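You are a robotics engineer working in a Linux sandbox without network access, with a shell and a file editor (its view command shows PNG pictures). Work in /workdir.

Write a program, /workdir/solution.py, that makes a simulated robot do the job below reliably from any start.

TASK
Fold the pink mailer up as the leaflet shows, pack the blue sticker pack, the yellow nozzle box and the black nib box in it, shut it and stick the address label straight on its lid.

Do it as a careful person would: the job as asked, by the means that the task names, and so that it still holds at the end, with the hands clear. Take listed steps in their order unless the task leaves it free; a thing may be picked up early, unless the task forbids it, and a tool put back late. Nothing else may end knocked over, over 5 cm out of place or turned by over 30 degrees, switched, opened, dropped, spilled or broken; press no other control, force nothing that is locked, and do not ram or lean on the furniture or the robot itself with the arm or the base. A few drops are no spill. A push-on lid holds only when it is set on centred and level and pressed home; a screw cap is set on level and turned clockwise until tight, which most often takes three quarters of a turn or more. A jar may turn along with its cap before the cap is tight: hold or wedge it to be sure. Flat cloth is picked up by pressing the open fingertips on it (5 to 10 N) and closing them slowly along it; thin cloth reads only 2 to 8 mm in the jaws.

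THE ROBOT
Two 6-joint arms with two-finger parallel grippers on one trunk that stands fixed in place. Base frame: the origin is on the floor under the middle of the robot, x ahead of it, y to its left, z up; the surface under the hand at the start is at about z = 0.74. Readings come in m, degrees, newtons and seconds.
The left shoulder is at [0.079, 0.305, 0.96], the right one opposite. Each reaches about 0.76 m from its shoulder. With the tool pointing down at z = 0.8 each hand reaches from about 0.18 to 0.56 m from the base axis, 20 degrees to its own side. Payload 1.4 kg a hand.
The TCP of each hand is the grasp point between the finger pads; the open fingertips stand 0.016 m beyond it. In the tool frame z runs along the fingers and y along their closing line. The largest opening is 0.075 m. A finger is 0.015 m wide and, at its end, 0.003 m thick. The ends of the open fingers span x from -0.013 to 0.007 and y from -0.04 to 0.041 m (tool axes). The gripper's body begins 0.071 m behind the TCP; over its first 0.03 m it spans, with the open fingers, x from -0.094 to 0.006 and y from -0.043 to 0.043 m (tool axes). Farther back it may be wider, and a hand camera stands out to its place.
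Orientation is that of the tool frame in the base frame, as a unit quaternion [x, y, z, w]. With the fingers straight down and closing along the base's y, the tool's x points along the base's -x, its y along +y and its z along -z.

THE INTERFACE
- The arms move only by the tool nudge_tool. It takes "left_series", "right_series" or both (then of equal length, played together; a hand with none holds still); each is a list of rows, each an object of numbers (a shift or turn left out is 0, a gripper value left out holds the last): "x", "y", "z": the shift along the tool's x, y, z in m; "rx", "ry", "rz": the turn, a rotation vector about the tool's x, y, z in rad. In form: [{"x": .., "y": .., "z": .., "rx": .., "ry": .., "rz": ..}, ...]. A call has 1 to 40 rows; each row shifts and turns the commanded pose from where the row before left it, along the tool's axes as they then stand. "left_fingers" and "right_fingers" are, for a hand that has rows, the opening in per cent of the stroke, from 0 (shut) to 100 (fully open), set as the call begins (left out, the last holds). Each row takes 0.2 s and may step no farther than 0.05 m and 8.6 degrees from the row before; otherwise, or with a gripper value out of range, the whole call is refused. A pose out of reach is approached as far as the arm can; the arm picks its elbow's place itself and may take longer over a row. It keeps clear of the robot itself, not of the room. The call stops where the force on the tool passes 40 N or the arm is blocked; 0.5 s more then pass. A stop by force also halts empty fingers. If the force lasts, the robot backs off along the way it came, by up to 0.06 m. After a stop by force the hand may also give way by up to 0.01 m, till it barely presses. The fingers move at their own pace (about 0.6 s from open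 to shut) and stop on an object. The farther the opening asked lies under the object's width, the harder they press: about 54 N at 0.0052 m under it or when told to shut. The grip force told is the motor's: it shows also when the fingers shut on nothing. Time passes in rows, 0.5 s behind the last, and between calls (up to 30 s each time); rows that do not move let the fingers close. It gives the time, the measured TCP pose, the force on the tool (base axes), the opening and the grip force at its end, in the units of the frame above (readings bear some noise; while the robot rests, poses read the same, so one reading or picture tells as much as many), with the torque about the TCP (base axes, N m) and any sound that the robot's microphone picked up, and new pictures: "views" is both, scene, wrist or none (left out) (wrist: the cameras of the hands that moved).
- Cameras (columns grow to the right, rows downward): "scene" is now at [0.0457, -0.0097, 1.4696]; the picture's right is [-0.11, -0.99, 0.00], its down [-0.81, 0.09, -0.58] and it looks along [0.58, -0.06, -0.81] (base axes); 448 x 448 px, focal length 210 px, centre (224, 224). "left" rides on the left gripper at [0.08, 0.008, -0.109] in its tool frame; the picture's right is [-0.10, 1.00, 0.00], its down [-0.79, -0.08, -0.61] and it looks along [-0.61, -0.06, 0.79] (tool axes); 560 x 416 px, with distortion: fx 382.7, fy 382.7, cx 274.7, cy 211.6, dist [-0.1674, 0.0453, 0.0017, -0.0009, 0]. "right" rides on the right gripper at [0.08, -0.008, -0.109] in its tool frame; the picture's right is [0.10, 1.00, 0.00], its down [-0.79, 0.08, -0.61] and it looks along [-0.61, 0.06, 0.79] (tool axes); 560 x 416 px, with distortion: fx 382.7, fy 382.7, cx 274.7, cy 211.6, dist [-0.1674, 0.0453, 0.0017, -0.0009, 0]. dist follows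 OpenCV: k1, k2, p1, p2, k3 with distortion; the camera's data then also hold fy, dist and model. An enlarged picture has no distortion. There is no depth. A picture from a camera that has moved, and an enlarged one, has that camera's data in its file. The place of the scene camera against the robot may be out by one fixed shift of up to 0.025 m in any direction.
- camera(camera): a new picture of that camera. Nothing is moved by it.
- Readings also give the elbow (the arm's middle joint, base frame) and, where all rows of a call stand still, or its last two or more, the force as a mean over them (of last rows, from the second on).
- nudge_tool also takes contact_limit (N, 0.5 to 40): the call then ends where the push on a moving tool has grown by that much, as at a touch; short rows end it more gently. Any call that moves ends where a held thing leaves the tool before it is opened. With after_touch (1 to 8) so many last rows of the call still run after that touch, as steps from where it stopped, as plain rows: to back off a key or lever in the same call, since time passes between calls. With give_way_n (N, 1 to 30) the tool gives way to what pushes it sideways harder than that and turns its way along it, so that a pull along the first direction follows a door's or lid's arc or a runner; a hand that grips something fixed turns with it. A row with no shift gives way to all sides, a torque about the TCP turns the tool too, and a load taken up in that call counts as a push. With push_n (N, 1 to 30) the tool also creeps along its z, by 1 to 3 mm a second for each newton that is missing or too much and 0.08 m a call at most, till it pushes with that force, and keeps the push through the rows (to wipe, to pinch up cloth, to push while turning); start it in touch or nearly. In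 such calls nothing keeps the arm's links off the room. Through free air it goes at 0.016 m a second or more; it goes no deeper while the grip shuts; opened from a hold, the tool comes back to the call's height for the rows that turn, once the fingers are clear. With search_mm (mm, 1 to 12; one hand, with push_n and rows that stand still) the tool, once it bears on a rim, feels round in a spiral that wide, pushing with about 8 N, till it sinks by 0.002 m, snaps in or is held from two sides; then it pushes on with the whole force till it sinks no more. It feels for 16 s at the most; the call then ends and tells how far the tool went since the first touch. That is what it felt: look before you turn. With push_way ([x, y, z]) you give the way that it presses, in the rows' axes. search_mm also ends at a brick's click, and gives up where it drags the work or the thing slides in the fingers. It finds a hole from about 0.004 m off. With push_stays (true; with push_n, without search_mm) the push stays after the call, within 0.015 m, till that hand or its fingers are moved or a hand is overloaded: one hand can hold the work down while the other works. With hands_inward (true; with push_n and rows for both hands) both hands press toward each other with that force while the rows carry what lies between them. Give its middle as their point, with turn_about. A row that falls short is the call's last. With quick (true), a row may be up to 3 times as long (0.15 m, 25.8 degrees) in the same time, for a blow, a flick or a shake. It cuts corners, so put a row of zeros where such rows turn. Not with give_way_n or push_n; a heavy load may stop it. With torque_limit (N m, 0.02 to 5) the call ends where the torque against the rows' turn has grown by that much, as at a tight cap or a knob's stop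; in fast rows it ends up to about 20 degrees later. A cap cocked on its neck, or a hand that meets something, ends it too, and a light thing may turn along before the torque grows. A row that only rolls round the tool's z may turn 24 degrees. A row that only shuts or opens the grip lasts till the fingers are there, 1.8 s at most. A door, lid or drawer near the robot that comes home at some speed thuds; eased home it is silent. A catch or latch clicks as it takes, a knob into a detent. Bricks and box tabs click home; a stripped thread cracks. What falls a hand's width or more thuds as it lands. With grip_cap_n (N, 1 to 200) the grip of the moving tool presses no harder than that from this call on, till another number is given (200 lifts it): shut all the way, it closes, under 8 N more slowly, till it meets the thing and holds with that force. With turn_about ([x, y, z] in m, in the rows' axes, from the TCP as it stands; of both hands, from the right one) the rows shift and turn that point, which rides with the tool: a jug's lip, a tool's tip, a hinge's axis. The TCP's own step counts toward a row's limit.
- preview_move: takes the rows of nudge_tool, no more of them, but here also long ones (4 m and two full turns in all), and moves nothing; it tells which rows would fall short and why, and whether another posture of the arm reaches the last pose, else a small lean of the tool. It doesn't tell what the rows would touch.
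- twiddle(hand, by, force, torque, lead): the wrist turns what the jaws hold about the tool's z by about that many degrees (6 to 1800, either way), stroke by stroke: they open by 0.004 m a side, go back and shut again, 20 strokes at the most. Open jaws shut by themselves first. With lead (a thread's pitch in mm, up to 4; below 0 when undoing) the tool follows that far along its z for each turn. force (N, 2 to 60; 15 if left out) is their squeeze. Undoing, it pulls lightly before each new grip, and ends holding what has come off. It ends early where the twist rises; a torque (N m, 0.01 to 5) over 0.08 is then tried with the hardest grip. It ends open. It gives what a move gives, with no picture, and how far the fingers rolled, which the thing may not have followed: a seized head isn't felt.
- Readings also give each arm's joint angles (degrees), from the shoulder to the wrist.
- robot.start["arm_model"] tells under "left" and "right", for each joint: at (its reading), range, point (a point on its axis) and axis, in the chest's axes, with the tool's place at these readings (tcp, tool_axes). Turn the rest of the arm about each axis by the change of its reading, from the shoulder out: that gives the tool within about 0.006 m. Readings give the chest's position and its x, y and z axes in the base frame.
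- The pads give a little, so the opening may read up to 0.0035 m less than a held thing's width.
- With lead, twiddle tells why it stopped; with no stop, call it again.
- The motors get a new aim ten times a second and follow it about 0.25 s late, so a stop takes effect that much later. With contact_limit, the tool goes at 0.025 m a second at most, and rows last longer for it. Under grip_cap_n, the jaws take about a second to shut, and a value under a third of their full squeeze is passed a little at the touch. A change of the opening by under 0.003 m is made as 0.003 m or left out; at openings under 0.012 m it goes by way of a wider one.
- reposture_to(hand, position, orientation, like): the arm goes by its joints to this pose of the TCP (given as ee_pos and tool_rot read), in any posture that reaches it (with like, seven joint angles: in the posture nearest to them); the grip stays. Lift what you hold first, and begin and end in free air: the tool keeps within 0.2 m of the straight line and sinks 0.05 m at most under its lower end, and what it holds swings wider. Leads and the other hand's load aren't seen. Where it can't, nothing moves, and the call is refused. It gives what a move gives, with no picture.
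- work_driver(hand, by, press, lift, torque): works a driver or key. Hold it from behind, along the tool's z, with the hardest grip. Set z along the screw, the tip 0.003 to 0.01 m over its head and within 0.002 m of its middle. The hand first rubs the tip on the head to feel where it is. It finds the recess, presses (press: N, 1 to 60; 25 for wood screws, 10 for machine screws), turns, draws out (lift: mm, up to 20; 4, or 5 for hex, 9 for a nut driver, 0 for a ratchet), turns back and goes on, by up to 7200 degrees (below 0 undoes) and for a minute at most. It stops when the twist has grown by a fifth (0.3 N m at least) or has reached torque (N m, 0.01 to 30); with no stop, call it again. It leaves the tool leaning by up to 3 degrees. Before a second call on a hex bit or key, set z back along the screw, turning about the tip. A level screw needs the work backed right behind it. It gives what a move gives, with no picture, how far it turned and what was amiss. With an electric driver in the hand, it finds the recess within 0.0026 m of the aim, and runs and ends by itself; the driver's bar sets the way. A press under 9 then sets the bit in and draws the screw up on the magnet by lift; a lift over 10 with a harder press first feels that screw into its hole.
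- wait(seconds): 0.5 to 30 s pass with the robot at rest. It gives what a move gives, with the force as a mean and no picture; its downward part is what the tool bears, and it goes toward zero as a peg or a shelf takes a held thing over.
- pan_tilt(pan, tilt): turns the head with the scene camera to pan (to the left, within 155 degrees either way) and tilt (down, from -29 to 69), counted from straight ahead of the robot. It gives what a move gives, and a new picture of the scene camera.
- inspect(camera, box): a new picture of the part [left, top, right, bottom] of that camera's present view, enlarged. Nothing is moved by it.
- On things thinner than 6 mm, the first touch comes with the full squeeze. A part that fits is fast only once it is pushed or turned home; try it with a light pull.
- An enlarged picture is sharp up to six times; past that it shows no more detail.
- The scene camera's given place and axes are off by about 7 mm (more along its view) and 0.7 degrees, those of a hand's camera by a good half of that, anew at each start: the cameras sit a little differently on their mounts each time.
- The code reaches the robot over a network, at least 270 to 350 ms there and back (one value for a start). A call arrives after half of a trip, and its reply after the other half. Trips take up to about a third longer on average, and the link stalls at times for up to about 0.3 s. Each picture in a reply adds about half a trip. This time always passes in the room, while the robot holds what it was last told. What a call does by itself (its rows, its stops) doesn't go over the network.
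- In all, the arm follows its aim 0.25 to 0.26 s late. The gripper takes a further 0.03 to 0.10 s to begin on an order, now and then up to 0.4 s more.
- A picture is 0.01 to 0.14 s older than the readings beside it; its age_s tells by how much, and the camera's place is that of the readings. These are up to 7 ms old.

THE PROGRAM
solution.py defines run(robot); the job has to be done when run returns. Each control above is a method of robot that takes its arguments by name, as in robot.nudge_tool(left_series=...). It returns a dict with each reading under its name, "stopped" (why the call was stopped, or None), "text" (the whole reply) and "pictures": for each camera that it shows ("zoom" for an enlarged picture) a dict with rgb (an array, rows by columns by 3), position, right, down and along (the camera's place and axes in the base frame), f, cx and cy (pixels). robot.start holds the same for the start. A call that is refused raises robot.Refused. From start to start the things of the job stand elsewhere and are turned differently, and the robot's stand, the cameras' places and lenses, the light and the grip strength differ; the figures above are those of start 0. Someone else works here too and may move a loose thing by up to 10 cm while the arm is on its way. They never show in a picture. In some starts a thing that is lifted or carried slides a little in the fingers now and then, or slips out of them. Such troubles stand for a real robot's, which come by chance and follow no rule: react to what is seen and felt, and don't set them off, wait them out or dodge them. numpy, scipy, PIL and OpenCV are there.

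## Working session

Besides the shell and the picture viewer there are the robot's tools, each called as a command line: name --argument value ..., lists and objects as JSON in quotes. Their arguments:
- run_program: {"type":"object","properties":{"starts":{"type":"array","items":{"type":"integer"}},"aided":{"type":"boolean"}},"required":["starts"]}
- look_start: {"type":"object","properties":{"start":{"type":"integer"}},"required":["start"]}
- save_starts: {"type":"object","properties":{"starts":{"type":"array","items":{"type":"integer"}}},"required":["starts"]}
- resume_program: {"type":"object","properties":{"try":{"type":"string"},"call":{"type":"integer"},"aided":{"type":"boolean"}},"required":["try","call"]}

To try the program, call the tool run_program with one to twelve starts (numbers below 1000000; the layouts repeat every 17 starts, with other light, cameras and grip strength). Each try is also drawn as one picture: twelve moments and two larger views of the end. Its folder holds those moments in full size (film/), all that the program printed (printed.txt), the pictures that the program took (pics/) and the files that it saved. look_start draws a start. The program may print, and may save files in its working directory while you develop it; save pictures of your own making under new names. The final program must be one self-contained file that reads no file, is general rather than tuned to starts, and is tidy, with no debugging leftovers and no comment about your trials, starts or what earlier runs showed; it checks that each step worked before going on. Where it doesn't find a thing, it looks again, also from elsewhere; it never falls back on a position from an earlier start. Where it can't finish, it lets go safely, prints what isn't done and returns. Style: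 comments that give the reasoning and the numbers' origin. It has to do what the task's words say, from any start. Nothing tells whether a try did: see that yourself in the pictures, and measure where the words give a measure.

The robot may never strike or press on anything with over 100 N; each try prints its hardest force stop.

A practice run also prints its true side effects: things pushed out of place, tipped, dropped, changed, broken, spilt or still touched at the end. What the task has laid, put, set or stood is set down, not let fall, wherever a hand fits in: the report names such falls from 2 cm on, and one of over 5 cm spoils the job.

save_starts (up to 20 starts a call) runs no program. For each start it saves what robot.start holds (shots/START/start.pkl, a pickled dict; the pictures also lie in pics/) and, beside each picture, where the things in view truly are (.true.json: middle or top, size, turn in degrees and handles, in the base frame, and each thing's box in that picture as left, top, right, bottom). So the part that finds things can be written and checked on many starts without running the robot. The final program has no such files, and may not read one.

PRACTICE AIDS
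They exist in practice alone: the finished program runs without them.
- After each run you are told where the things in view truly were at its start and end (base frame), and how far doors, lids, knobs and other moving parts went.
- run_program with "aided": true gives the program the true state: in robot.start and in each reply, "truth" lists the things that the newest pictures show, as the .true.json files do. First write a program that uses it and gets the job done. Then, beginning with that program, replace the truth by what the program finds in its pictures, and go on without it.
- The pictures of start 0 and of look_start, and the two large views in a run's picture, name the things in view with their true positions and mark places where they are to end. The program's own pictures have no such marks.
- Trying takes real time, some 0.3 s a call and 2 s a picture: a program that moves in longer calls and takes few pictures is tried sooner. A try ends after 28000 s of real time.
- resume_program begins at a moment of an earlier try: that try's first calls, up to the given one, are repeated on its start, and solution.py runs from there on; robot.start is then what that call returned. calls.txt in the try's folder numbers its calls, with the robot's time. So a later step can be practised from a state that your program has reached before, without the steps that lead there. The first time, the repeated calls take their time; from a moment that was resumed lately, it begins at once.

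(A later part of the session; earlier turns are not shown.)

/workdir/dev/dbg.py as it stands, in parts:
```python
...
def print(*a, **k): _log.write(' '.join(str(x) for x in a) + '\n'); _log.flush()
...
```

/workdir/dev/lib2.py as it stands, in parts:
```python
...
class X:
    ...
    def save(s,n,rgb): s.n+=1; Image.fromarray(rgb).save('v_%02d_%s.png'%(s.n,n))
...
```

```bash
cd /workdir; cat src/d_fold.py; cat dev/dbg.py; cat dev/x1.py; cat b.sh
```

```text
class Hands:
    """Moves that all steps share. Places are in the box frame."""

    def at(self, place, rot, force=ZERO, point=TIP):
        return self.box.pose(vec(*place), rot, force, point)

    def felt(self, side):
        """Where the point that the hand was last aimed by has got to."""
        arm = self.rig.arm[side]
        return self.box.local(arm.here(arm.aim.point).place)

    def way_to(self, side, pose, height):
        """Straight up to `height`, across and down to `pose`."""
        now = self.rig.arm[side].aim
        rise = [p.moved(max(0.0, height - p.at(TIP)[2]) * Z) for p in (now, pose)]
        return rise + [pose]

    def hop(self, poses, height, gaps=None, **options):
        return self.rig.go({side: self.way_to(side, pose, height) for side, pose in poses.items()},
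                           gaps=gaps, **options)

    def unload(self, side):
        """End a push before the hand leaves, or its sprung-back arm would drag the card."""
        return self.rig.move(side, self.rig.arm[side].aim.moved())

    def take_stand(self, side, pose, place, rot, force, height):
        """This hand goes to `pose`; the other holds the card down at `place` with its shut fingertips."""
        work, hold = self.way_to(side, pose, height), self.way_to(-side, self.at((*place, 14), rot), height)
        # The working hand makes room before the other comes in.
        self.rig.go({side: work, -side: hold[:1] + hold}, gaps={side: 40, -side: 0})
        self.st('hop') #dbg
        self.press(-side, place, rot, force)

    def press(self, side, place, rot, force):
        self.rig.move(side, [self.at((*place, 8), rot), self.at((*place, CARD), rot, -5 * Z)], 6, hold=1)
        self.rig.move(side, self.at((*place, self.felt(side)[2]), rot, (4 - force) * Z))


class Folding(Hands):
    """Steps 2 to 5 of the leaflet."""

    def lift_edge(self, side, edge, inward, length, rot, push=9.0, top=62, gap=40):
        """Raise a flat flap by friction: a fingertip is pushed against its edge and led along its arc."""
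        edge, point = vec(*edge, 0), finger(rot, -inward, gap)

        def at(place, force=ZERO):
            return self.at(place, rot, force, point)
        for attempt in range(4):
            clear = edge - (9 + 2 * attempt) * inward
            self.rig.move(side, [at(clear + 35 * Z), at(clear + 12 * Z)], 25, gap=gap)
            self.rig.move(side, at(clear, -6 * Z), 5, hold=1)
            table = self.felt(side)[2] * Z
            self.st('touch', side) #dbg
            # The tip skims to the edge, is pressed down beside it and only then pushed hard.
            near = edge + 3 * inward + table
            self.rig.move(side, [at(clear + table + inward, inward), at(near, 3 * inward), at(near, 3 * inward - 8 * Z),
                                 at(near, 3 * inward - 8 * Z), at(near, (push - 1) * inward - 4 * Z)], 3, hold=1)
            self.st('edge', side) #dbg
            start = self.felt(side) * (U + V) + table

            def arc(angle):
                radial, up = cos(angle) * inward - sin(angle) * Z, sin(angle) * inward + cos(angle) * Z
                return at(start + length * (inward - radial), push * radial + min(angle / 8, 1.5) * up - Z)
            self.rig.move(side, [arc(a) for a in (2, 5, 8, 12, 16, 21, 26, *range(32, top + 1, 6))])
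            self.st('top', side, -side) #dbg
            # A tip that has slipped off springs inward by the 20 mm or so that the push bends the arm.
            aim = self.rig.arm[side].aim
            slipped = (self.box.local(aim.place) - self.felt(side)) @ self.box.rot.T @ aim.force < -6 * push
            self.rig.move(side, [aim.moved(force=aim.force / 3), aim.moved(self.box.rot @ (8 * Z - 30 * inward))], 12)
            if not slipped:
                return
        raise Failed("a flap does not lift off the table")

    def fold_flat(self, side, crease, inward, length, rot, radius, hold):
        """Push a half raised flap over until it lies on the card: only then does it rest upright."""
        crease = vec(*crease, CARD)

        def on_arc(angle):
            return self.at(crease + radius * (sin(angle) * Z - cos(angle) * inward), rot)
        self.rig.move(side, self.at(crease - (length + 14) * inward + length * Z, rot), 25, gap=0, hold=2)
        self.rig.move(side, self.at(crease - (length + 10) * inward + 9 * Z, rot), 25)
        self.st('before', side) #dbg
        self.rig.move(side, [on_arc(a) for a in range(20, 170, 12)]
                      + [self.at(crease + radius * inward + 4 * Z, rot, -8 * Z)], 12, hold=hold)
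        self.st('flat', side, -side) #dbg
        self.rig.move(side, [on_arc(a) for a in (150, 120, 90)] + [self.at(crease - 30 * inward + radius * Z, rot),
                                                                     self.at(crease - 30 * inward + 95 * Z, rot)], 25)
        self.st('rest', side) #dbg

    def square_blank(self, target):
        """Two fingertips on the side walls slide and turn the blank."""
        way = turn(Z, -wrap(self.box.yaw - target.yaw) / 2) @ U
        rot = {s: target.rot @ tool(-V, (s * U, 12), (-V, 8)) for s in NAME}
        self.hop({s: Pose(self.box.world(s * 135 * way + 14 * Z), rot[s]) for s in NAME}, 150, {LEFT: 0, RIGHT: 0})
        shares = np.linspace(0, 1, 6)
        frames = [Frame(*(self.box.origin + k * (target.origin - self.box.origin))[:2],
                        self.box.yaw + k * wrap(target.yaw - self.box.yaw)) for k in shares]
        spots = {s: [f.world(s * 135 * way + CARD * Z) for f in frames] for s in NAME}
        drag = {s: (p[-1] - p[0]) / max(10, np.linalg.norm(p[-1] - p[0])) for s, p in spots.items()}
        self.rig.go({s: [Pose(p[0], rot[s]), Pose(p[0], rot[s], -9 * Z)] for s, p in spots.items()}, 6)
        aims = {s: p[-1] for s, p in spots.items()}
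        slip = {s: (self.rig.arm[s].here().place - p[0]) * (U + V) for s, p in spots.items()}
        self.rig.go({s: [Pose(q, rot[s], 3 * drag[s] - 7 * Z) for q in p[1:]] for s, p in spots.items()}, 15)
        for _ in range(2):
            # The fingertips stick to the card, so what they lag is what the card lags.
            lag = {s: (spots[s][-1] + slip[s] - self.rig.arm[s].here().place) * (U + V) for s in NAME}
            self.st('lag', LEFT, RIGHT) #dbg
            if max(map(np.linalg.norm, lag.values())) > 4:
                aims = {s: aims[s] + lag[s] for s in NAME}
                self.rig.go({s: Pose(aims[s], rot[s], 3 * drag[s] - 7 * Z) for s in NAME}, 8)
        ends = {s: self.rig.arm[s].here().place * (U + V) + CARD * Z for s in NAME}
        self.rig.go({s: [Pose(p, rot[s], -7 * Z), Pose(p, rot[s]), Pose(p + 30 * Z, rot[s])] for s, p in ends.items()}, 12)
        self.box = target

    def crease_back_ear(self, side):
        out = side * U
        rot = tool(-V, (out, 12), (-V, 5))
        self.take_stand(side, self.at((side * 160, 92, 40), rot), (-side * 25, 45), tool(-V, (-out, 22), (-V, 22)), 24, 100)
        self.st('hold', -side) #dbg
        self.lift_edge(side, (side * 159.5, 92), -out, 60, rot)
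        self.fold_flat(side, (side * 100, 92), -out, 60, tool(-V, (out, 12), (-V, 10)), 40, 0)
        self.hint({('back ear', side): 95}) #dbg
        self.unload(-side)

    def swing_back(self, side, rest, lean, by, hold=0):
        """Pinch the back ear while the wall rests at `rest` and turn the hand about the wall's crease."""
        crease = vec(0, 64, CARD / 2)

        def on_ear(angle, above=0.0):
            about = turn(U, angle)
            rot = about @ tool(-V, (-V, lean - rest))
            return self.at(crease + about @ vec(side * 99, 38, 36) - above * rot[:, 2], rot)
        self.rig.move(side, on_ear(rest), 25, gap=36)
        self.rig.grip(side, 0, grip_cap_n=200)
        self.st('ear held', side, -side) #dbg
        way = [on_ear(a) for a in np.linspace(rest, rest + by, int(by / 6) + 1)[1:]]
        for pose, a in zip(way, np.linspace(rest, rest + by, int(by / 6) + 1)[1:]): #dbg
            self.hint({'back': a}); self.rig.move(side, pose); self.st(f'{a:.0f} tau{np.degrees(np.arccos(-self.rig.arm[side].here().rot[2,2])):.0f}', side) #dbg
        self.rig.move(side, way[-1:], hold=hold)
        self.st('swung', side, -side) #dbg
        return on_ear

    def crease_back(self, side):
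        out = side * U
        self.take_stand(side, self.at((side * 99, 102, 85), tool(-V, (-V, 8))), (-side * 30, -7),
                        tool(-V, (-V, 22), (-out, 15)), 22, 110)
        for rest, lean, by, then in ((0, 2, 50, 23), (23, 0, 50, 39)):
            on_ear = self.swing_back(side, rest, lean, by, 15)
            self.hint({'back': then}) #dbg
            self.rig.move(side, [on_ear(a) for a in np.linspace(rest + by, then + 8, 5)])
            self.rig.grip(side, 36)
            self.st('let go', side) #dbg
        self.rig.move(side, on_ear(then + 8, 50))
        self.unload(-side)

    def fold_front(self, side):
        out = side * U
        rot, hold, u = tool(out, (out, 12), (-V, 12)), tool(-out, (-out, 34)), side * 62
        self.take_stand(side, self.at((u, -135, 45), rot), (side * 8, 27), hold, 25, 130)
        self.st('hold', -side) #dbg
        self.lift_edge(side, (u, -135), V, 71, rot)
        self.hint({'front': 28}) #dbg
        rot, hold, u = tool(out, (out, 22), (-V, 8)), tool(-V, (-V, 20), (-out, 20)), side * 88
        self.unload(-side)
        self.take_stand(side, self.at((u, -125, 80), rot), (-side * 12, 25), hold, 25, 40)

        def behind(v, z, gap, force=ZERO):
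            return self.at((u, v, z), rot, force, finger(rot, -V, gap))

        def on_arc(angle):
            return behind(-64 - 50 * cos(angle), 3 + 50 * sin(angle), 12)
        # The pad takes the edge 16 mm above its tip and rises with it; past upright the tip does the pushing.
        self.rig.move(side, [behind(-142, 70, 62), behind(-142, 16, 62)], 20, gap=62)
        self.st('before', side) #dbg
        self.rig.move(side, [behind(-63 - 71 * cos(a), 71 * sin(a) - 17, 62, 2 * V) for a in range(28, 77, 8)], 8)
        self.hint({'front': 90}) #dbg
        self.st('up', side, -side) #dbg
        self.rig.move(side, [on_arc(a) for a in range(95, 171, 12)] + [behind(-14, 7, 12, -8 * Z)], 12, gap=12, hold=3)
        self.st('flat', side, -side) #dbg
        self.rig.move(side, [on_arc(a) for a in (150, 120, 90)] + [behind(-76, 57, 12), behind(-76, 105, 12)], 25)
        self.st('rest', side) #dbg
        self.unload(-side)

    def sweep(self, side, crease, along, inward, rot, radius, gap, squeeze, hold):
        """Fold a flap flat in the air. It runs out `along` from the crease and is to turn `inward`."""
        point = finger(rot, inward, gap)
        arc = [self.at(crease + radius * (cos(a) * along + sin(a) * inward), rot, ZERO, point)
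               for a in range(-20, 161, 15)]
        self.rig.move(side, arc, 12)
        self.st('swept', side, -side) #dbg
        self.rig.move(side, self.at(crease - radius * along + 2 * inward, rot), 5, gap=0, hold=hold, grip_cap_n=squeeze)
        self.st('clamped', side, -side) #dbg

    def fold_front_ear(self, side):
        out = side * U
        rot, hold = tool(out, (out, 30)), tool(-out, (-out, 30))
        self.rig.go({-side: self.way_to(-side, self.at((-side * 62, -64, 48), hold), 110),
                     side: self.way_to(side, self.at((side * 136, -82, 42), rot, ZERO, finger(rot, V, 52)), 110)},
                    gaps={side: 52, -side: 50})
        self.rig.grip(-side, 0, grip_cap_n=40)
        self.st('wall held', -side) #dbg
        self.sweep(side, vec(side * 100, -64, 42), out, V, rot, 36, 52, 12, 2)
        self.rig.move(side, self.at((side * 64, -62, 42), rot), gap=52, hold=2)
        self.rig.move(side, [self.at((side * 64, -62, 100), rot)], 20)
        self.rig.grip(-side, 50)
        self.hint({('front ear', side): 95}) #dbg
        self.st('ear', side) #dbg

    def raise_side(self, side):
        out = side * U
        rot, hold = tool(-V, (out, 12)), tool(-V, (-V, 15), (-out, 18))
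        self.take_stand(side, self.at((side * 250, 0, 40), rot), (-side * 12, -5), hold, 24, 130)
        self.st('hold', -side) #dbg
        self.lift_edge(side, (side * 249.4, 0), -out, 72, rot)
        rot = tool(-V, (out, 25))
        self.rig.move(side, self.at((side * 264, 0, 60), rot), 25, gap=0, hold=2)
        self.rig.move(side, [self.at((side * 260, 0, 14), rot), self.at((side * 250, 0, 9), rot)], 25)
        self.st('before', side) #dbg
        self.rig.move(side, [self.at((side * (103 + 118 * cos(a)), 0, 118 * sin(a)), rot) for a in range(10, 61, 10)], 15)
        self.st(60, side, -side) #dbg
        self.rig.move(side, [self.at((side * (103 + 118 * cos(a)), 0, 118 * sin(a)), rot) for a in range(70, 101, 10)]
                      + [self.at((side * 62, 0, 100), rot)], 15)
        self.st(110, side, -side) #dbg
        self.rig.move(side, [self.at((side * 110, 0, 118), rot), self.at((side * 170, 0, 105), rot),
                             self.at((side * 200, 0, 105), rot), self.at((side * 200, 0, 160), rot)], 25)
        self.hint({('outer', side): 40, ('top', side): 10, ('inner', side): 35}) #dbg
        self.st('rest', side) #dbg
        self.unload(-side)

    def raise_back(self, side):
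        """Swing the back wall upright by its ear and keep holding the box by it."""
        out = side * U
        self.take_stand(side, self.at((side * 99, 64, 110), tool(-V)), (-side * 30, -7), tool(-V, (-V, 22), (-out, 12)), 22, 150)
        on_ear = self.swing_back(side, 40, -2, 49)
        self.rig.move(side, on_ear(89).moved(force=-4 * Z))
        self.st('up', side, -side) #dbg
        self.unload(-side)

    def roll_side(self, side):
        out, v = side * U, -20

        def rot(tilt):
            return tool(-V, (-V, 23), (out, tilt))

        def inner(a, z, tilt, gap=70):
            return self.at((side * (103 - a), v, z), rot(tilt), ZERO, finger(rot(tilt), -out, gap))

        def outer(tilt, gap):
            return self.at((side * 104.5, v, 28), rot(tilt), ZERO, finger(rot(tilt), out, gap))
        self.hop({side: inner(-95, 95, 25)}, 160, {side: 70})
        self.st('ready', side, -side) #dbg
        self.hint({(k, side): 90 for k in ('outer', 'top', 'inner')}) #dbg
        self.rig.move(side, [inner(-45, 108, 35), inner(0, 118, 45), inner(25, 112, 45)], 15)
        self.st('up', side, -side) #dbg
        self.rig.move(side, [inner(42, 98, 45), inner(49, 78, 45)], 10)
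        self.st('L', side, -side) #dbg
        self.shot('L') #dbg
        for tilt, gap in ((35, 62), (24, 46), (12, 27), (0, 0)):
            self.rig.move(side, outer(tilt, max(gap, 10)), gap=gap, hold=1, grip_cap_n=20)
            self.st(tilt, side, -side) #dbg
        self.rig.grip(side, 0, grip_cap_n=200)
        self.st('squeezed', side, -side) #dbg
        self.shot('rolled') #dbg


# ---------------- development only ----------------
import os, pickle, builtins, sys
from PIL import Image
np.set_printoptions(precision=1, suppress=True, linewidth=200)
MOCK = os.environ.get('MOCK')
START = int(MOCK) if MOCK else int(os.getcwd().split('start')[-1].split('_')[0])
VAR = START // 17
_log = sys.stdout if MOCK else open('log.txt', 'w')
def print(*a, **k): _log.write(' '.join(str(x) for x in a) + '\n'); _log.flush()
PRIOR = {LEFT: ([0, -.65, .65, -2.1, 1.7, -4.35], [-8, -7, -2.2]), RIGHT: ([.2, -1.1, .7, -2.05, 1.8, 0], [-8.3, 2.5, -3.7])}
SH = {'left ': 'L', 'right ': 'R', 'front ': 'f', 'back ': 'b', 'outer wall': 'o', 'inner wall': 'i', 'wall top': 't', 'lid wing': 'w', 'wall': 'W', 'ear': 'e'}
def thing(r, n):
    for t in r.get('truth', []):
        if t['name'] == n: return t
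def truth_frame(r):
    t = thing(r, 'pink mailer')
    return Frame(t['centre'][0] * 1000, t['centre'][1] * 1000, t['yaw'] + 90) if t else None
def plain(o):
    if isinstance(o, dict): return {k: plain(v) for k, v in o.items()}
    if isinstance(o, (list, tuple)): return type(o)(plain(v) for v in o)
    if type(o).__name__ in globals() and hasattr(o, '__dict__') and type(o).__module__ == __name__: return {'__cls': type(o).__name__, **plain(o.__dict__)}
    return o
def unplain(o):
    if isinstance(o, dict):
        d = {k: unplain(v) for k, v in o.items()}
        if '__cls' in d:
            x = object.__new__(globals()[d.pop('__cls')]); x.__dict__.update(d); return x
        return d
    if isinstance(o, (list, tuple)): return type(o)(unplain(v) for v in o)
    return o
class Spy:
    """wraps the robot: counts calls, logs odd replies, keeps pictures"""
    def __init__(s, robot): s.r = robot; s.start = robot.start; s.Refused = robot.Refused; s.n = s.nb = 0; s.pics = []; s.last = robot.start; s.rig = None; s.ang = {}; s.tag = ''
    def __getattr__(s, name):
        def f(**k):
            r = getattr(s.r, name)(**k); s.n += 1; s.last = {**s.last, **r}
            for l in r['text'].split('\n'):
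                if l.strip() and not l.startswith(('left_', 'right_', 'chest', 'head', 't:', 'left joints', 'right joints')) and 'stops so far' not in l and name not in ('inspect', 'camera', 'preview_move', 'pan_tilt'): s.bad(l)
            for key, p in r.get('pictures', {}).items():
                if not MOCK:
                    s.pics.append(dict(n=s.n, key=key, pic=p, tag=s.tag, r={a: b for a, b in s.last.items() if a not in ('pictures', 'arm_model')}))
            return r
        return f
    def bad(s, l):
        s.nb += 1
        if s.nb < 7: print('  !!', s.n, l.replace('hand out of reach, approached as far as the arm can', 'short').replace('(the readings are from after the stop); the commanded pose is now the measured one', '')[:130])
        if s.nb == 12: raise Failed('too many odd replies')
    def dump(s):
        if not MOCK: pickle.dump((s.pics, s.start), open('keep.pkl', 'wb'))
class Dbg:
    def setup(s, spy):
        s.spy = spy; s.prev = {}; s.k = 0
    def use_prior(s):
        for side, a in s.rig.arm.items():
            a.offsets = np.radians(PRIOR[side][0]); a.shift = vec(*PRIOR[side][1]); a.rebase()
    def relocate(s):
        f = truth_frame(s.spy.last)
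        if f and not MOCK: s.box = f
    def st(s, tag, *sides):
        if MOCK: s.spy.r.report(tag); return
        a = {}
        for t in s.spy.last.get('truth', []):
            if 'now' in t:
                k = t['name'][12:]
                for x, y in SH.items(): k = k.replace(x, y)
                a[k] = t['now']
        o = ' '.join(f'{k}={v:.0f}' for k, v in sorted(a.items()) if abs(v - s.prev.get(k, 0)) > 1.4); s.prev.update({k: v for k, v in a.items() if abs(v - s.prev.get(k, 0)) > 1.4})
        f = truth_frame(s.spy.last); t = thing(s.spy.last, 'pink mailer')
        if f:
            d = s.box.local(f.origin); y = f.yaw - s.box.yaw
            if np.linalg.norm(d) > 1.5 or abs(y) > 1 or t['tilt'] > 1: o += f" |{d[0]:.0f},{d[1]:.0f} y{y:.0f} t{t['tilt']}"
        hs = []
        for side in sides:
            arm = s.rig.arm[side]; p = s.box.local(arm.here(arm.aim.point).place); F = s.box.rot.T @ arm.force
            hs.append(f"{NAME[side][0]}({p[0]:.0f},{p[1]:.0f},{p[2]:.1f})F({F[0]:.0f},{F[1]:.0f},{F[2]:.0f})g{arm.gap:.0f}")
        print(f'[{s.spy.n}] {tag}', *hs, o)
    def hint(s, angles):
        if MOCK: s.spy.r.angles.update(angles); s.spy.r.job = s
    def shot(s, tag, x=(0, 0, 40), half=230):
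        if MOCK: return
        sc = s.scene0; d = (s.box.world(x) + TABLE) / 1000 - sc['position']; z = d @ sc['along']
        c = np.array([sc['cx'] + sc['f'] * (d @ sc['right']) / z, sc['cy'] + sc['f'] * (d @ sc['down']) / z]); w = half / 1000 * sc['f'] / z
        s.spy.tag = tag
        r = s.spy.inspect(camera='scene', box=[int(max(0, c[0] - w)), int(max(0, c[1] - w)), int(min(448, c[0] + w)), int(min(448, c[1] + w))])
        s.k += 1; Image.fromarray(r['pictures']['zoom']['rgb']).save('v_%02d_%s.png' % (s.k, tag))
    def wshot(s, tag, side):
        if MOCK: return
        s.spy.tag = tag; r = s.spy.camera(camera=NAME[side])
        s.k += 1; Image.fromarray(r['pictures'][NAME[side]]['rgb']).save('v_%02d_%s.png' % (s.k, tag))
    def mark(s, name):
        """store the state for resume_program"""
        if MOCK: pickle.dumps(unplain(plain(s.rig.arm)) and plain((s.box, s.rig.arm))); return
        d = {k: v for k, v in s.__dict__.items() if k not in ('rig', 'spy', 'robot', 'eyes')}
        e = {k: v for k, v in s.eyes.__dict__.items() if k not in ('rig', 'robot')} if hasattr(s, 'eyes') else {}
        os.makedirs('/workdir/state', exist_ok=True)
        pickle.dump(plain((d, s.rig.arm, e, s.spy.n, name)), open('/workdir/state/%d_%.1f.pkl' % (START, s.spy.last['t']), 'wb'))
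        print(f'== {name}: call {s.spy.n} t={s.spy.last["t"]:.0f}'); s.spy.dump()
    def restore(s):
        t = s.spy.start['t']
        if MOCK or t < 1: return None
        c = [(abs(float(f.split('_')[1][:-4]) - t), -os.path.getmtime('/workdir/state/' + f), f) for f in os.listdir('/workdir/state') if f.startswith('%d_' % START)]
        d, arms, e, n, name = unplain(pickle.load(open('/workdir/state/' + min(c)[2], 'rb')))
        s.__dict__.update(d); s.rig.arm.update(arms); s.spy.n = n; s.rig.take(s.spy.start)
        if e: s.eyes.__dict__.update(e)
        print('resumed after', name, min(c)[0]); return name
TARGET={0:(360,-20),5:(405,-90),7:(390,-110),9:(405,-90),10:(375,0),12:(365,20),14:(395,0),11:(375,50),3:(360,-50),16:(360,-120)}
class Job(Folding,Dbg):
    def __init__(s,robot):
        spy=Spy(robot); s.setup(spy); s.rig=Rig(spy); s.scene0=robot.start.get('pictures',{}).get('scene'); s.hint({})
    def steps(s):
        push,tilt=[(13,10),(17,10),(14,3),(14,20)][VAR%4]
        def a():
            s.use_prior(); T=Frame(*(MOCK_BOX if MOCK else TARGET[START%17]),0); s.box=T; s.relocate()
            s.square_blank(T); s.st('dragged',LEFT,RIGHT)
        def sides():
            s.raise_side(LEFT); s.relocate(); s.raise_side(RIGHT)
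        def second():
            s.rig.grip(RIGHT,40); s.st('let go',LEFT,RIGHT); s.roll_side(RIGHT)
            s.rig.go({d:s.rig.arm[d].aim for d in NAME},gaps={LEFT:40,RIGHT:40},hold=3); s.rig.go({d:s.rig.arm[d].aim.moved(100*Z) for d in NAME})
        return [('drag',a),('bearL',lambda:s.crease_back_ear(LEFT)),('bearR',lambda:s.crease_back_ear(RIGHT)),('back0',lambda:s.crease_back(RIGHT)),('front',lambda:s.fold_front(RIGHT)),
            ('fearL',lambda:s.fold_front_ear(LEFT)),('fearR',lambda:s.fold_front_ear(RIGHT)),('sides',sides),('back',lambda:s.raise_back(RIGHT)),('rollL',lambda:s.roll_side(LEFT)),('rollR',second)]
def run(robot):
    j=Job(robot); done=j.restore()
    try:
        for name,f in j.steps():
            if done:
                if name==done: done=None
                continue
            if MOCK: print(name)
            f(); j.relocate(); j.mark(name)
    except Failed as e: print('FAILED',e)
    j.shot('end'); j.spy.dump()
#!/bin/bash
cd /workdir; ./mk.sh src/a_motion.py src/b_mailer.py dev/dbg.py src/d_fold.py dev/$1.py
```

```bash
cd /workdir; cat dev/cal.py dev/cal2.py dev/mock.py dev/col.py dev/q.py; ls runs | tail -12; ls shots/9 shots/9/pics
```

```text
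import sys; sys.path.insert(0,'dev')
import pickle,numpy as np,cv2
from scipy.spatial.transform import Rotation as Rot
from scipy.optimize import least_squares
from scipy.ndimage import map_coordinates
from kin import *
np.set_printoptions(precision=1,suppress=True,linewidth=200)
SEG=[((15,-135),(98,-135)),((104,-134),(133,-131)),((138,-129.4),(157,-118.4)),((159.5,-115),(159.5,-72)),((162,-65),(172,-65)),((183,-61),(247,-58)),((249.4,-56),(249.4,-50)),((249.4,-17),(249.4,17)),((247,58),(183,61)),
 ((159.5,72),(159.5,115)),((157,118.4),(138,129.4)),((154.5,192),(154.5,230)),((152,232.8),(96,251.8)),((87.7,263),(87.7,303)),((65,325.5),(0,325.5))]
P=[];N=[]
for a,b in SEG:
    a=np.array(a);b=np.array(b);L=np.linalg.norm(b-a);d=(b-a)/L
    for t in np.arange(0,L,4):
        for s in(1,-1): P.append((a+d*t)*[s,1]); N.append(np.array([d[1],-d[0]])*[s,1])
P=np.c_[P,np.full(len(P),3)];N=np.c_[N,np.zeros(len(P))]
def proj(p,X):
    d=X-p['position']; z=d@p['along']; x=d@p['right']/z; y=d@p['down']/z; r=x*x+y*y; ok=(z>0.03)&(r<1.2)
    if 'dist' in p:
        k1,k2,p1,p2,_=p['dist']; f=1+k1*r+k2*r*r; x,y=x*f+2*p1*x*y+p2*(r+2*x*x),y*f+p1*(r+2*y*y)+2*p2*x*y
    return np.c_[p['cx']+p['f']*x,p['cy']+p.get('fy',p['f'])*y]-0.5,ok
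def moved(p,x,c):
    R=Rot.from_rotvec(x[3:]).as_matrix(); q=dict(p)
    for k in('right','down','along'): q[k]=R@p[k]
    q['position']=c+R@(p['position']-c)+x[:3]; return q
def fit(p,c,M,tip):
    rgb=cv2.GaussianBlur(p['rgb'].astype('f4'),(0,0),0.8); S=rgb.sum(2); m=(rgb[...,0]+rgb[...,2]-2*rgb[...,1])/(S+30); G=rgb[...,0]
    X=c+P@M.T/1000; Nw=N@M.T; x=np.zeros(6); H,W=S.shape
    for rad in(40,25,12,6,4,4):
        q=moved(p,x,tip); uv,ok=proj(q,X); t=proj(q,X+0.001*np.cross([0,0,1],Nw))[0]-uv; t/=np.linalg.norm(t,axis=1)[:,None]; n=np.c_[t[:,1],-t[:,0]]
        n*=np.sign(((proj(q,X+0.001*Nw)[0]-uv)*n).sum(1))[:,None]
        s=np.arange(-rad,rad+.1,.5); at=lambda im,o:map_coordinates(im,[uv[:,1,None]+n[:,1,None]*(s+o),uv[:,0,None]+n[:,0,None]*(s+o)],order=1)
        g=at(G,-1)-at(G,1); good=(at(m,-3)>0.06)&(at(m,5)<0.03)&(at(S,7)>200); g=g*good; j=g.argmax(1)
        ok&=(g.max(1)>12)&(uv>8).all(1)&(uv<[W-8,H-8]).all(1); tg=uv+n*s[j][:,None]
        f=lambda x:np.r_[((proj(moved(p,x,tip),X[ok])[0]-tg[ok])*n[ok]).sum(1),x[:3]/0.01,x[3:]/0.06]
        r=least_squares(f,x,loss='cauchy',f_scale=max(rad/6,.7),x_scale=[.01]*3+[.05]*3); x=r.x
    C=np.linalg.inv(r.jac.T@r.jac)
    return x,ok.sum(),np.median(abs(r.fun[:-6])),np.sqrt(np.diag(C))
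if __name__=='__main__':
  for run in sys.argv[1:]:
    keep,st=pickle.load(open(f'runs/{run}/keep.pkl','rb')); t=[t for t in st['truth'] if t['name']=='pink mailer'][0]
    c=np.array(t['centre']);c[2]=.74;M=Rot.from_euler('z',t['yaw'],degrees=True).as_matrix()
    for k in keep:
        p={a:(np.array(b) if isinstance(b,list) else b) for a,b in k['pic'].items()}; h=k['h']
        tt=[t for t in k['r']['truth'] if t['name']=='pink mailer']
        if tt: c=np.array(tt[0]['centre']);c[2]=.74;M=Rot.from_euler('z',tt[0]['yaw'],degrees=True).as_matrix()
        R=Rot.from_quat(k['r'][h+'_tool_rot']).as_matrix(); tip=np.array(k['r'][h+'_ee_pos'])+R[:,2]*.016
        x,n,e,sd=fit(p,c,M,tip)
        print(h[0],(M.T@(tip-c)*1000).round().astype(int),'dtip',M.T@x[:3]*1000,'drot',np.degrees(M.T@x[3:]),'tool',R.T@x[:3]*1000,np.degrees(R.T@x[3:]),n,round(e,2),round(sd[:3].max()*1000,1))
import sys; sys.path.insert(0,'dev')
from cal import *
import cal
def fit2(p,c,M,tip):
    x,n,e,sd=fit(p,c,M,tip); return x,n,e,sd
for run in sys.argv[1:]:
  keep,st=pickle.load(open(f'runs/{run}/keep.pkl','rb'))
  for h in('left','right'):
    A=Arm(st,h); D=[]
    for i,k in enumerate([k for k in keep if k['h']==h][:12]):
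        p={a:(np.array(b) if isinstance(b,list) else b) for a,b in k['pic'].items()}
        tt=[t for t in k['r']['truth'] if t['name']=='pink mailer']
        if tt: c=np.array(tt[0]['centre']);c[2]=.74;M=Rot.from_euler('z',tt[0]['yaw'],degrees=True).as_matrix()
        R=Rot.from_quat(k['r'][h+'_tool_rot']).as_matrix(); tip=np.array(k['r'][h+'_ee_pos'])+R[:,2]*.016
        x,n,e,sd=fit(p,c,M,tip)
        if e<0.15 and abs(x[:3]).max()<0.015 and sd[:3].max()<0.004: D.append((np.radians(k['r'][h+'_joint angles'])[[0,1,3,4,5,6]],R,tip,x,sd,i))
    def model(y,q,R,tip):
        _,_,P,Ax=A.fk(q,True); w=Ax.T@y[:6]+R@y[9:12]; return np.r_[np.cross(Ax,tip-P).T@y[:6]+R@y[6:9]+y[12:15],w]
    for name,pr in (('joints+cam',np.r_[[.05]*6,[.004]*3,[.01]*3,[1e-5]*3]),('+base',np.r_[[.05]*6,[.004]*3,[.01]*3,[.01]*3])):
        f=lambda y:np.r_[np.concatenate([(model(y,*d[:3])-d[3])/np.hypot(d[4],[.0007]*3+[.002]*3) for d in D]),y/pr]
        y=least_squares(f,np.zeros(15),x_scale=pr).x
        r=np.array([model(y,*d[:3])-d[3] for d in D])
        print(run,h,name,'dq',np.degrees(y[:6]),'cam',y[6:9]*1e3,np.degrees(y[9:12]),'base',y[12:]*1e3,'rms',np.sqrt((r[:,:3]**2).mean(0))*1e3,np.degrees(np.sqrt((r[:,3:]**2).mean(0))))
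    print('   ',[(d[5],round(np.linalg.norm(e[:3])*1e3,1)) for d,e in zip(D,r)])
k=keep[0]; print({a:b for a,b in k['pic'].items() if a!='rgb'})
# offline check of solution.py: reach, joint margins, hand-hand / hand-mailer / table distances
import sys,os,pickle,numpy as np
sys.path.insert(0,'/workdir/dev'); sys.path.insert(0,'/workdir')
os.environ['MOCK']=sys.argv[1]
import solution as S, col
from scipy.spatial.transform import Rotation as Rot
class FK:
    def __init__(s,a): s.a=a
    def fk(s,q,full): p,R,P,A=s.a.chain(q); return (p+s.a.shift)/1000,R,(P+s.a.shift)/1000,A
TRUNK=[col.cyl((0,0,-700),(0,0,700),45),col.box((-50,140),(-420,420),(140,162))]
class Mock:
    class Refused(Exception): pass
    def __init__(s):
        s.start=pickle.load(open(f'/workdir/shots/{int(sys.argv[1])%17}/start.pkl','rb')); s.start['truth']=[]; s.angles={}; s.job=None; s.last=dict(s.start,pictures={},text=''); s.reset(); s.t=0; s.gap={-1:75,1:75}; s.buf=[]
    def reset(s): s.m={}
    def note(s,k,v,w):
        if v<s.m.get(k,(1e9,))[0]: s.m[k]=(v,w)
    def nudge_tool(s,**k):
        rig=s.job.rig; cur=dict(getattr(s,'q',{sd:a.seed for sd,a in rig.arm.items()})); n=0
        for sd,a in rig.arm.items():
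            if a.name+'_fingers' in k: s.gap[sd]=k[a.name+'_fingers']*.75
            n=max(n,len(k.get(a.name+'_series',[])))
        s.t+=0.2*n+0.85; moving={b[0] for b in s.buf}
        sl={n:s.job.box.world(v) for n,v in S.slabs(s.angles).items()}
        for i,(sd,q,miss) in enumerate(s.buf):
            cur[sd]=q; a=rig.arm[sd]; qq=q-a.offsets; mg=np.degrees(np.minimum(qq-a.low,a.high-qq)); s.note('joint',mg.min(),f'{a.name[0]}{mg.argmin()+1}'); s.note('-miss',-miss,a.name[0])
            if (i+1)%len(moving): continue
            P={d:col.arm_parts(FK(rig.arm[d]),cur[d],s.gap[d]) for d in cur}
            def near(k,A,B,lab):
                for x,u in A.items():
                    for y,v in B.items():
                        if (np.maximum(u.min(0)-v.max(0),v.min(0)-u.max(0))).max()<30: s.note(k,col.dist(u,v),f'{lab}{x}/{y}')
            near('arms',P[-1],P[1],'')
            for d in moving:
                big={x:v for x,v in P[d].items() if x[0]!='f' or x=='fore'}; h=S.NAME[d][0]+':'
                near('card',big,sl,h); near('plates',{x:v for x,v in P[d].items() if x in('f+b','f-b')},sl,h)
                near('trunk',{x:v for x,v in P[d].items() if x!='upper'},dict(enumerate(TRUNK)),h)
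                for x,v in P[d].items():
                    if x not in('f+a','f-a'): s.note('table',v[:,2].min(),h+x)
        s.buf=[]; s.q=cur
        for sd,a in rig.arm.items():
            q=cur[sd]-a.offsets; p,R=a.chain(q)[:2]; s.last[a.name+'_ee_pos']=(p+S.TABLE)/1000; s.last[a.name+'_tool_rot']=Rot.from_matrix(R).as_quat()
            s.last[a.name+'_joint angles']=np.insert(np.degrees(q),2,0); s.last[a.name+'_finger_gap']=max(s.gap[sd],2.5)/1000
        s.last['t']=s.t; return dict(s.last)
    def wait(s,seconds): s.t+=seconds; return dict(s.last)
    def report(s,tag):
        lim={'joint':5,'-miss':-.5,'arms':30,'card':10,'plates':1,'trunk':25,'table':8}
        o=[f'{k}={v:.0f}({w})' for k,(v,w) in s.m.items() if v<lim[k]]
        if o and o!=getattr(s,'o',0): print(' ',tag,*o)
        s.o=o
        s.reset()
M=Mock(); order=S.Arm.order
def spy(self,pose):
    r=order(self,pose); M.buf.append((-1 if self.name=='left' else 1,self.seed,self.miss)); return r
S.Arm.order=spy
if len(sys.argv)>2: S.MOCK_BOX=[float(x) for x in sys.argv[2].split(',')]
S.run(M); print('time',round(M.t))
# offline collision model: convex point sets per link
import numpy as np
from scipy.spatial import ConvexHull
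def cyl(a,b,r,n=10):
    a=np.array(a,float);b=np.array(b,float);d=b-a;d/=np.linalg.norm(d)
    e=np.cross(d,[0.3,0.5,0.81]);e/=np.linalg.norm(e);f=np.cross(d,e);t=np.arange(n)*2*np.pi/n
    c=r*(np.cos(t)[:,None]*e+np.sin(t)[:,None]*f); return np.r_[a+c,b+c]
def box(x,y,z): return np.array([(a,b,c) for a in x for b in y for c in z],float)
def hand_parts(gap):
    P={}
    for s,n in((1,'f+'),(-1,'f-')):
        g=gap/2
        P[n+'a']=np.array([(x,s*y,z) for x,t,z in[(6,2,16),(-5,2,16),(6,6,-12),(-32,4,-12)] for y in(g,g+t)],float)
        P[n+'b']=np.array([(x,s*y,z) for x,t,z in[(6,6,-12),(-32,4,-12),(6,21,-50),(-70,12,-42),(-94,10,-52),(6,26,-72),(-94,26,-72)] for y in(g,g+t)],float)
    P['plate']=box((-94,6),(-44,44),(-71,-92))
    P['motor']=cyl((-44.5,0,-92),(-44.5,0,-135),30)
    P['cam']=box((72,106),(-22,22),(-138,-103)); P['stalk']=cyl((-20,0,-124),(85,0,-120),5,6)
    return P
def arm_parts(arm,q,gap):
    p,R,P,A=arm.fk(q,True); out={k:p*1000+v@R.T for k,v in hand_parts(gap).items()}
    P=P*1000; z=R[:,2]; c5=p*1000+R@np.array([-44.5,0,-166]); a5=(P[4]-c5); a5/=np.linalg.norm(a5)
    out['m6']=cyl(c5+32*z,c5-30*z,31)
    out['m5']=cyl(c5+30*a5,c5+92*a5,31)
    out['l4']=np.r_[cyl(c5+35*a5,c5+75*a5,28),cyl(P[3]-32*A[3],P[3]+32*A[3],32)]
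    out['fore']=cyl(P[3],P[2]+(P[3]-P[2])*0.15,38)
    out['upper']=cyl(P[1],P[2],42)
    return out
def dist(A,B,it=40):
    """distance between convex hulls (Frank-Wolfe/Gilbert), 0 if they meet"""
    x=A.mean(0)-B.mean(0); lo=-1e9
    for _ in range(it):
        n=np.linalg.norm(x)
        if n<0.3: return 0.
        s=A[np.argmin(A@x)]-B[np.argmax(B@x)]; lo=max(lo,s@x/n)
        if n-lo<0.5 or lo>60: break
        d=s-x; x=x+d*min(1,-(x@d)/(d@d))
    return max(lo,0.)
# helpers for quick offline pose questions
import sys,os,pickle,numpy as np
sys.path.insert(0,'/workdir/dev'); sys.path.insert(0,'/workdir'); os.environ['MOCK']='9'
from solution import *
import col
st=pickle.load(open('/workdir/shots/9/start.pkl','rb')); A={s:Arm(st,s) for s in NAME}
class FK:
    def __init__(s,a): s.a=a
    def fk(s,q,full): p,R,P,X=s.a.chain(q); return (p+s.a.shift)/1000,R,(P+s.a.shift)/1000,X
def ask(side,pose,gap=0):
    a=A[side]; q,m=a.solve(pose,np.radians([0,20,90,60,90,0])); q,m=a.solve(pose,q)
    return np.degrees(q),m,col.arm_parts(FK(a),q,gap)
020_start58
020_start7
021_start24
021_start7
022_start109
022_start126
022_start75
022_start92
023_start143
024_start143
025_start9
026_start9
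shots/9:
pics
start.pkl

shots/9/pics:
000_left.json
000_left.png
000_left.true.json
000_right.json
000_right.png
000_right.true.json
000_scene.json
000_scene.png
000_scene.true.json
```

View /workdir/pics/leaf.png

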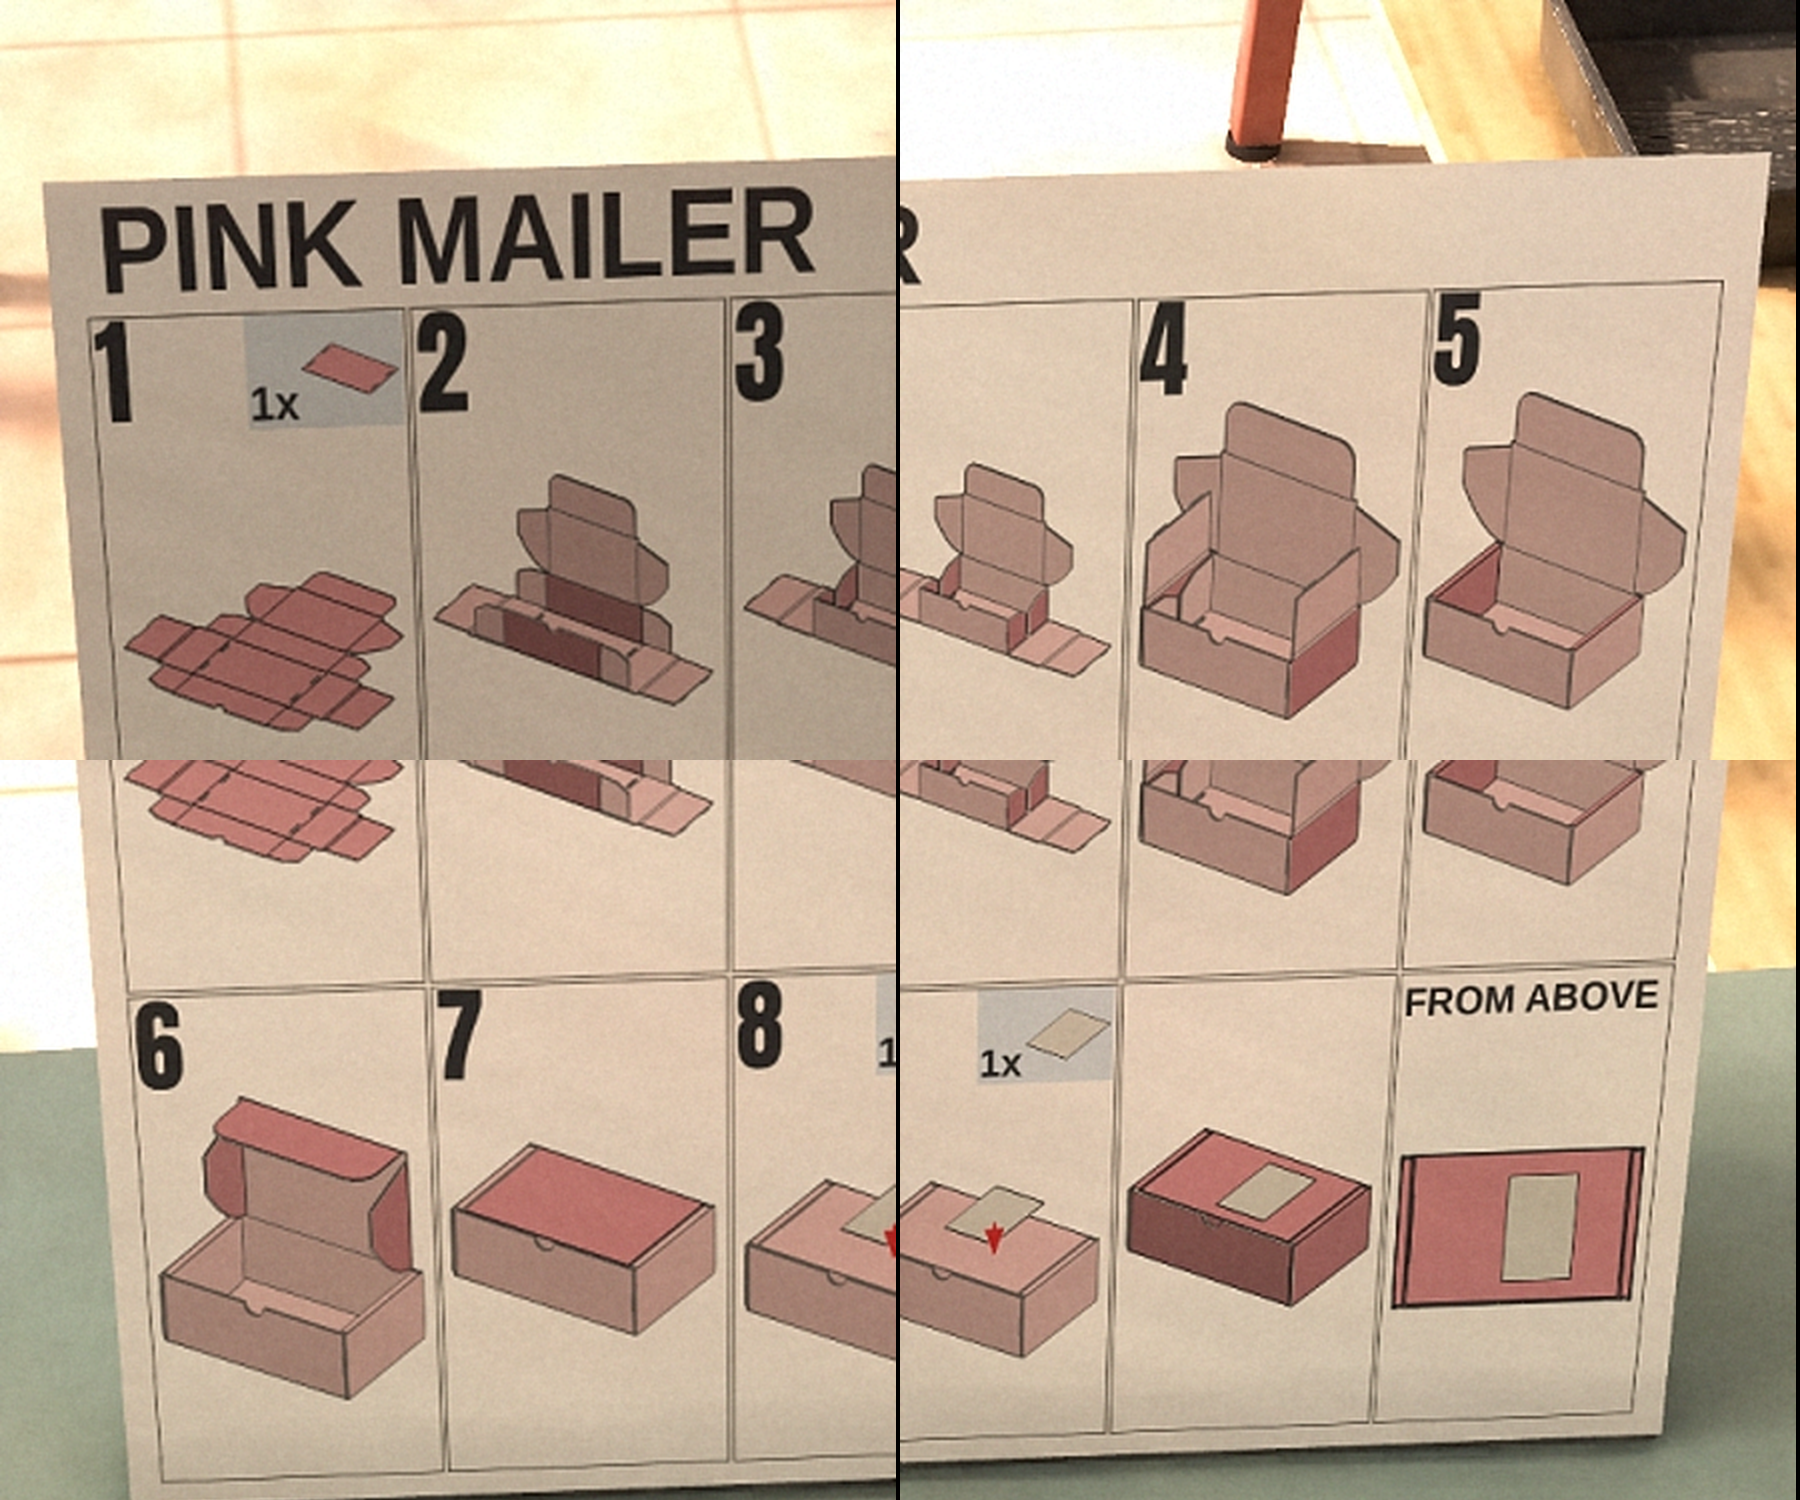

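```bash
cd /workdir; python3 - <<'E'
from PIL import Image
import numpy as np
W=Image.new('RGB',(560*3,416*2))
for i,(n,h) in enumerate([(9,'left'),(9,'right'),(0,'left'),(3,'right'),(12,'left'),(14,'right')]):
    W.paste(Image.open(f'shots/{n}/pics/000_{h}.png'),(560*(i%3),416*(i//3)))
W.save('pics/t.png')
E
cat shots/9/pics/000_left.json; cat mk.sh; cat last.sh; python3 -c "
import pickle
s=pickle.load(open('shots/9/start.pkl','rb')); print(s.keys()); print({k:v for k,v in s['pictures']['left'].items() if k!='rgb'})
import json
for t in json.load(open('shots/9/pics/000_scene.true.json'))[:40]: print(str(t)[:230])" | cut -c1-400 | head -30
```

```text
{"position": [0.2217, 0.3953, 1.0877], "right": [0.0984, 0.9951, 0.008], "down": [0.7905, -0.083, 0.6068], "along": [0.6044, -0.0534, -0.7948], "f": 382.7, "cx": 274.7, "cy": 211.6, "fy": 382.7, "dist": [-0.1674, 0.0453, 0.0017, -0.0009, 0], "model": "radial", "age_s": 0.039}#!/bin/bash
cat "$@" > /workdir/solution.py
python3 -m py_compile /workdir/solution.py
ls -d /workdir/runs/* | tail -${1:-1} | head -1
dict_keys(['stopped', 'text', 't', 'left_ee_pos', 'left_tool_rot', 'left_force', 'left_wrist_torque', 'left_finger_gap', 'left_gripper_force', 'left_joint angles', 'left_elbow', 'right_ee_pos', 'right_tool_rot', 'right_force', 'right_wrist_torque', 'right_finger_gap', 'right_gripper_force', 'right_joint angles', 'right_elbow', 'chest position', 'chest axes', 'head pan, tilt', 'pictures', 'arm_mode
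{'position': array([0.2217, 0.3953, 1.0877]), 'right': array([0.0984, 0.9951, 0.008 ]), 'down': array([ 0.7905, -0.083 ,  0.6068]), 'along': array([ 0.6044, -0.0534, -0.7948]), 'f': 382.7, 'cx': 274.7, 'cy': 211.6, 'fy': 382.7, 'dist': array([-0.1674,  0.0453,  0.0017, -0.0009,  0.    ]), 'model': 'radial', 'age_s': 0.039}Traceback (most recent call last):
  File "<string>", line 5, in <module>
    for t in json.load(open('shots/9/pics/000_scene.true.json'))[:40]: print(str(t)[:230])
             ~~~~~~~~~~~~~~~~~~~~~~~~~~~~~~~~~~~~~~~~~~~~~~~~~~~^^^^^
KeyError: slice(None, 40, None)
```

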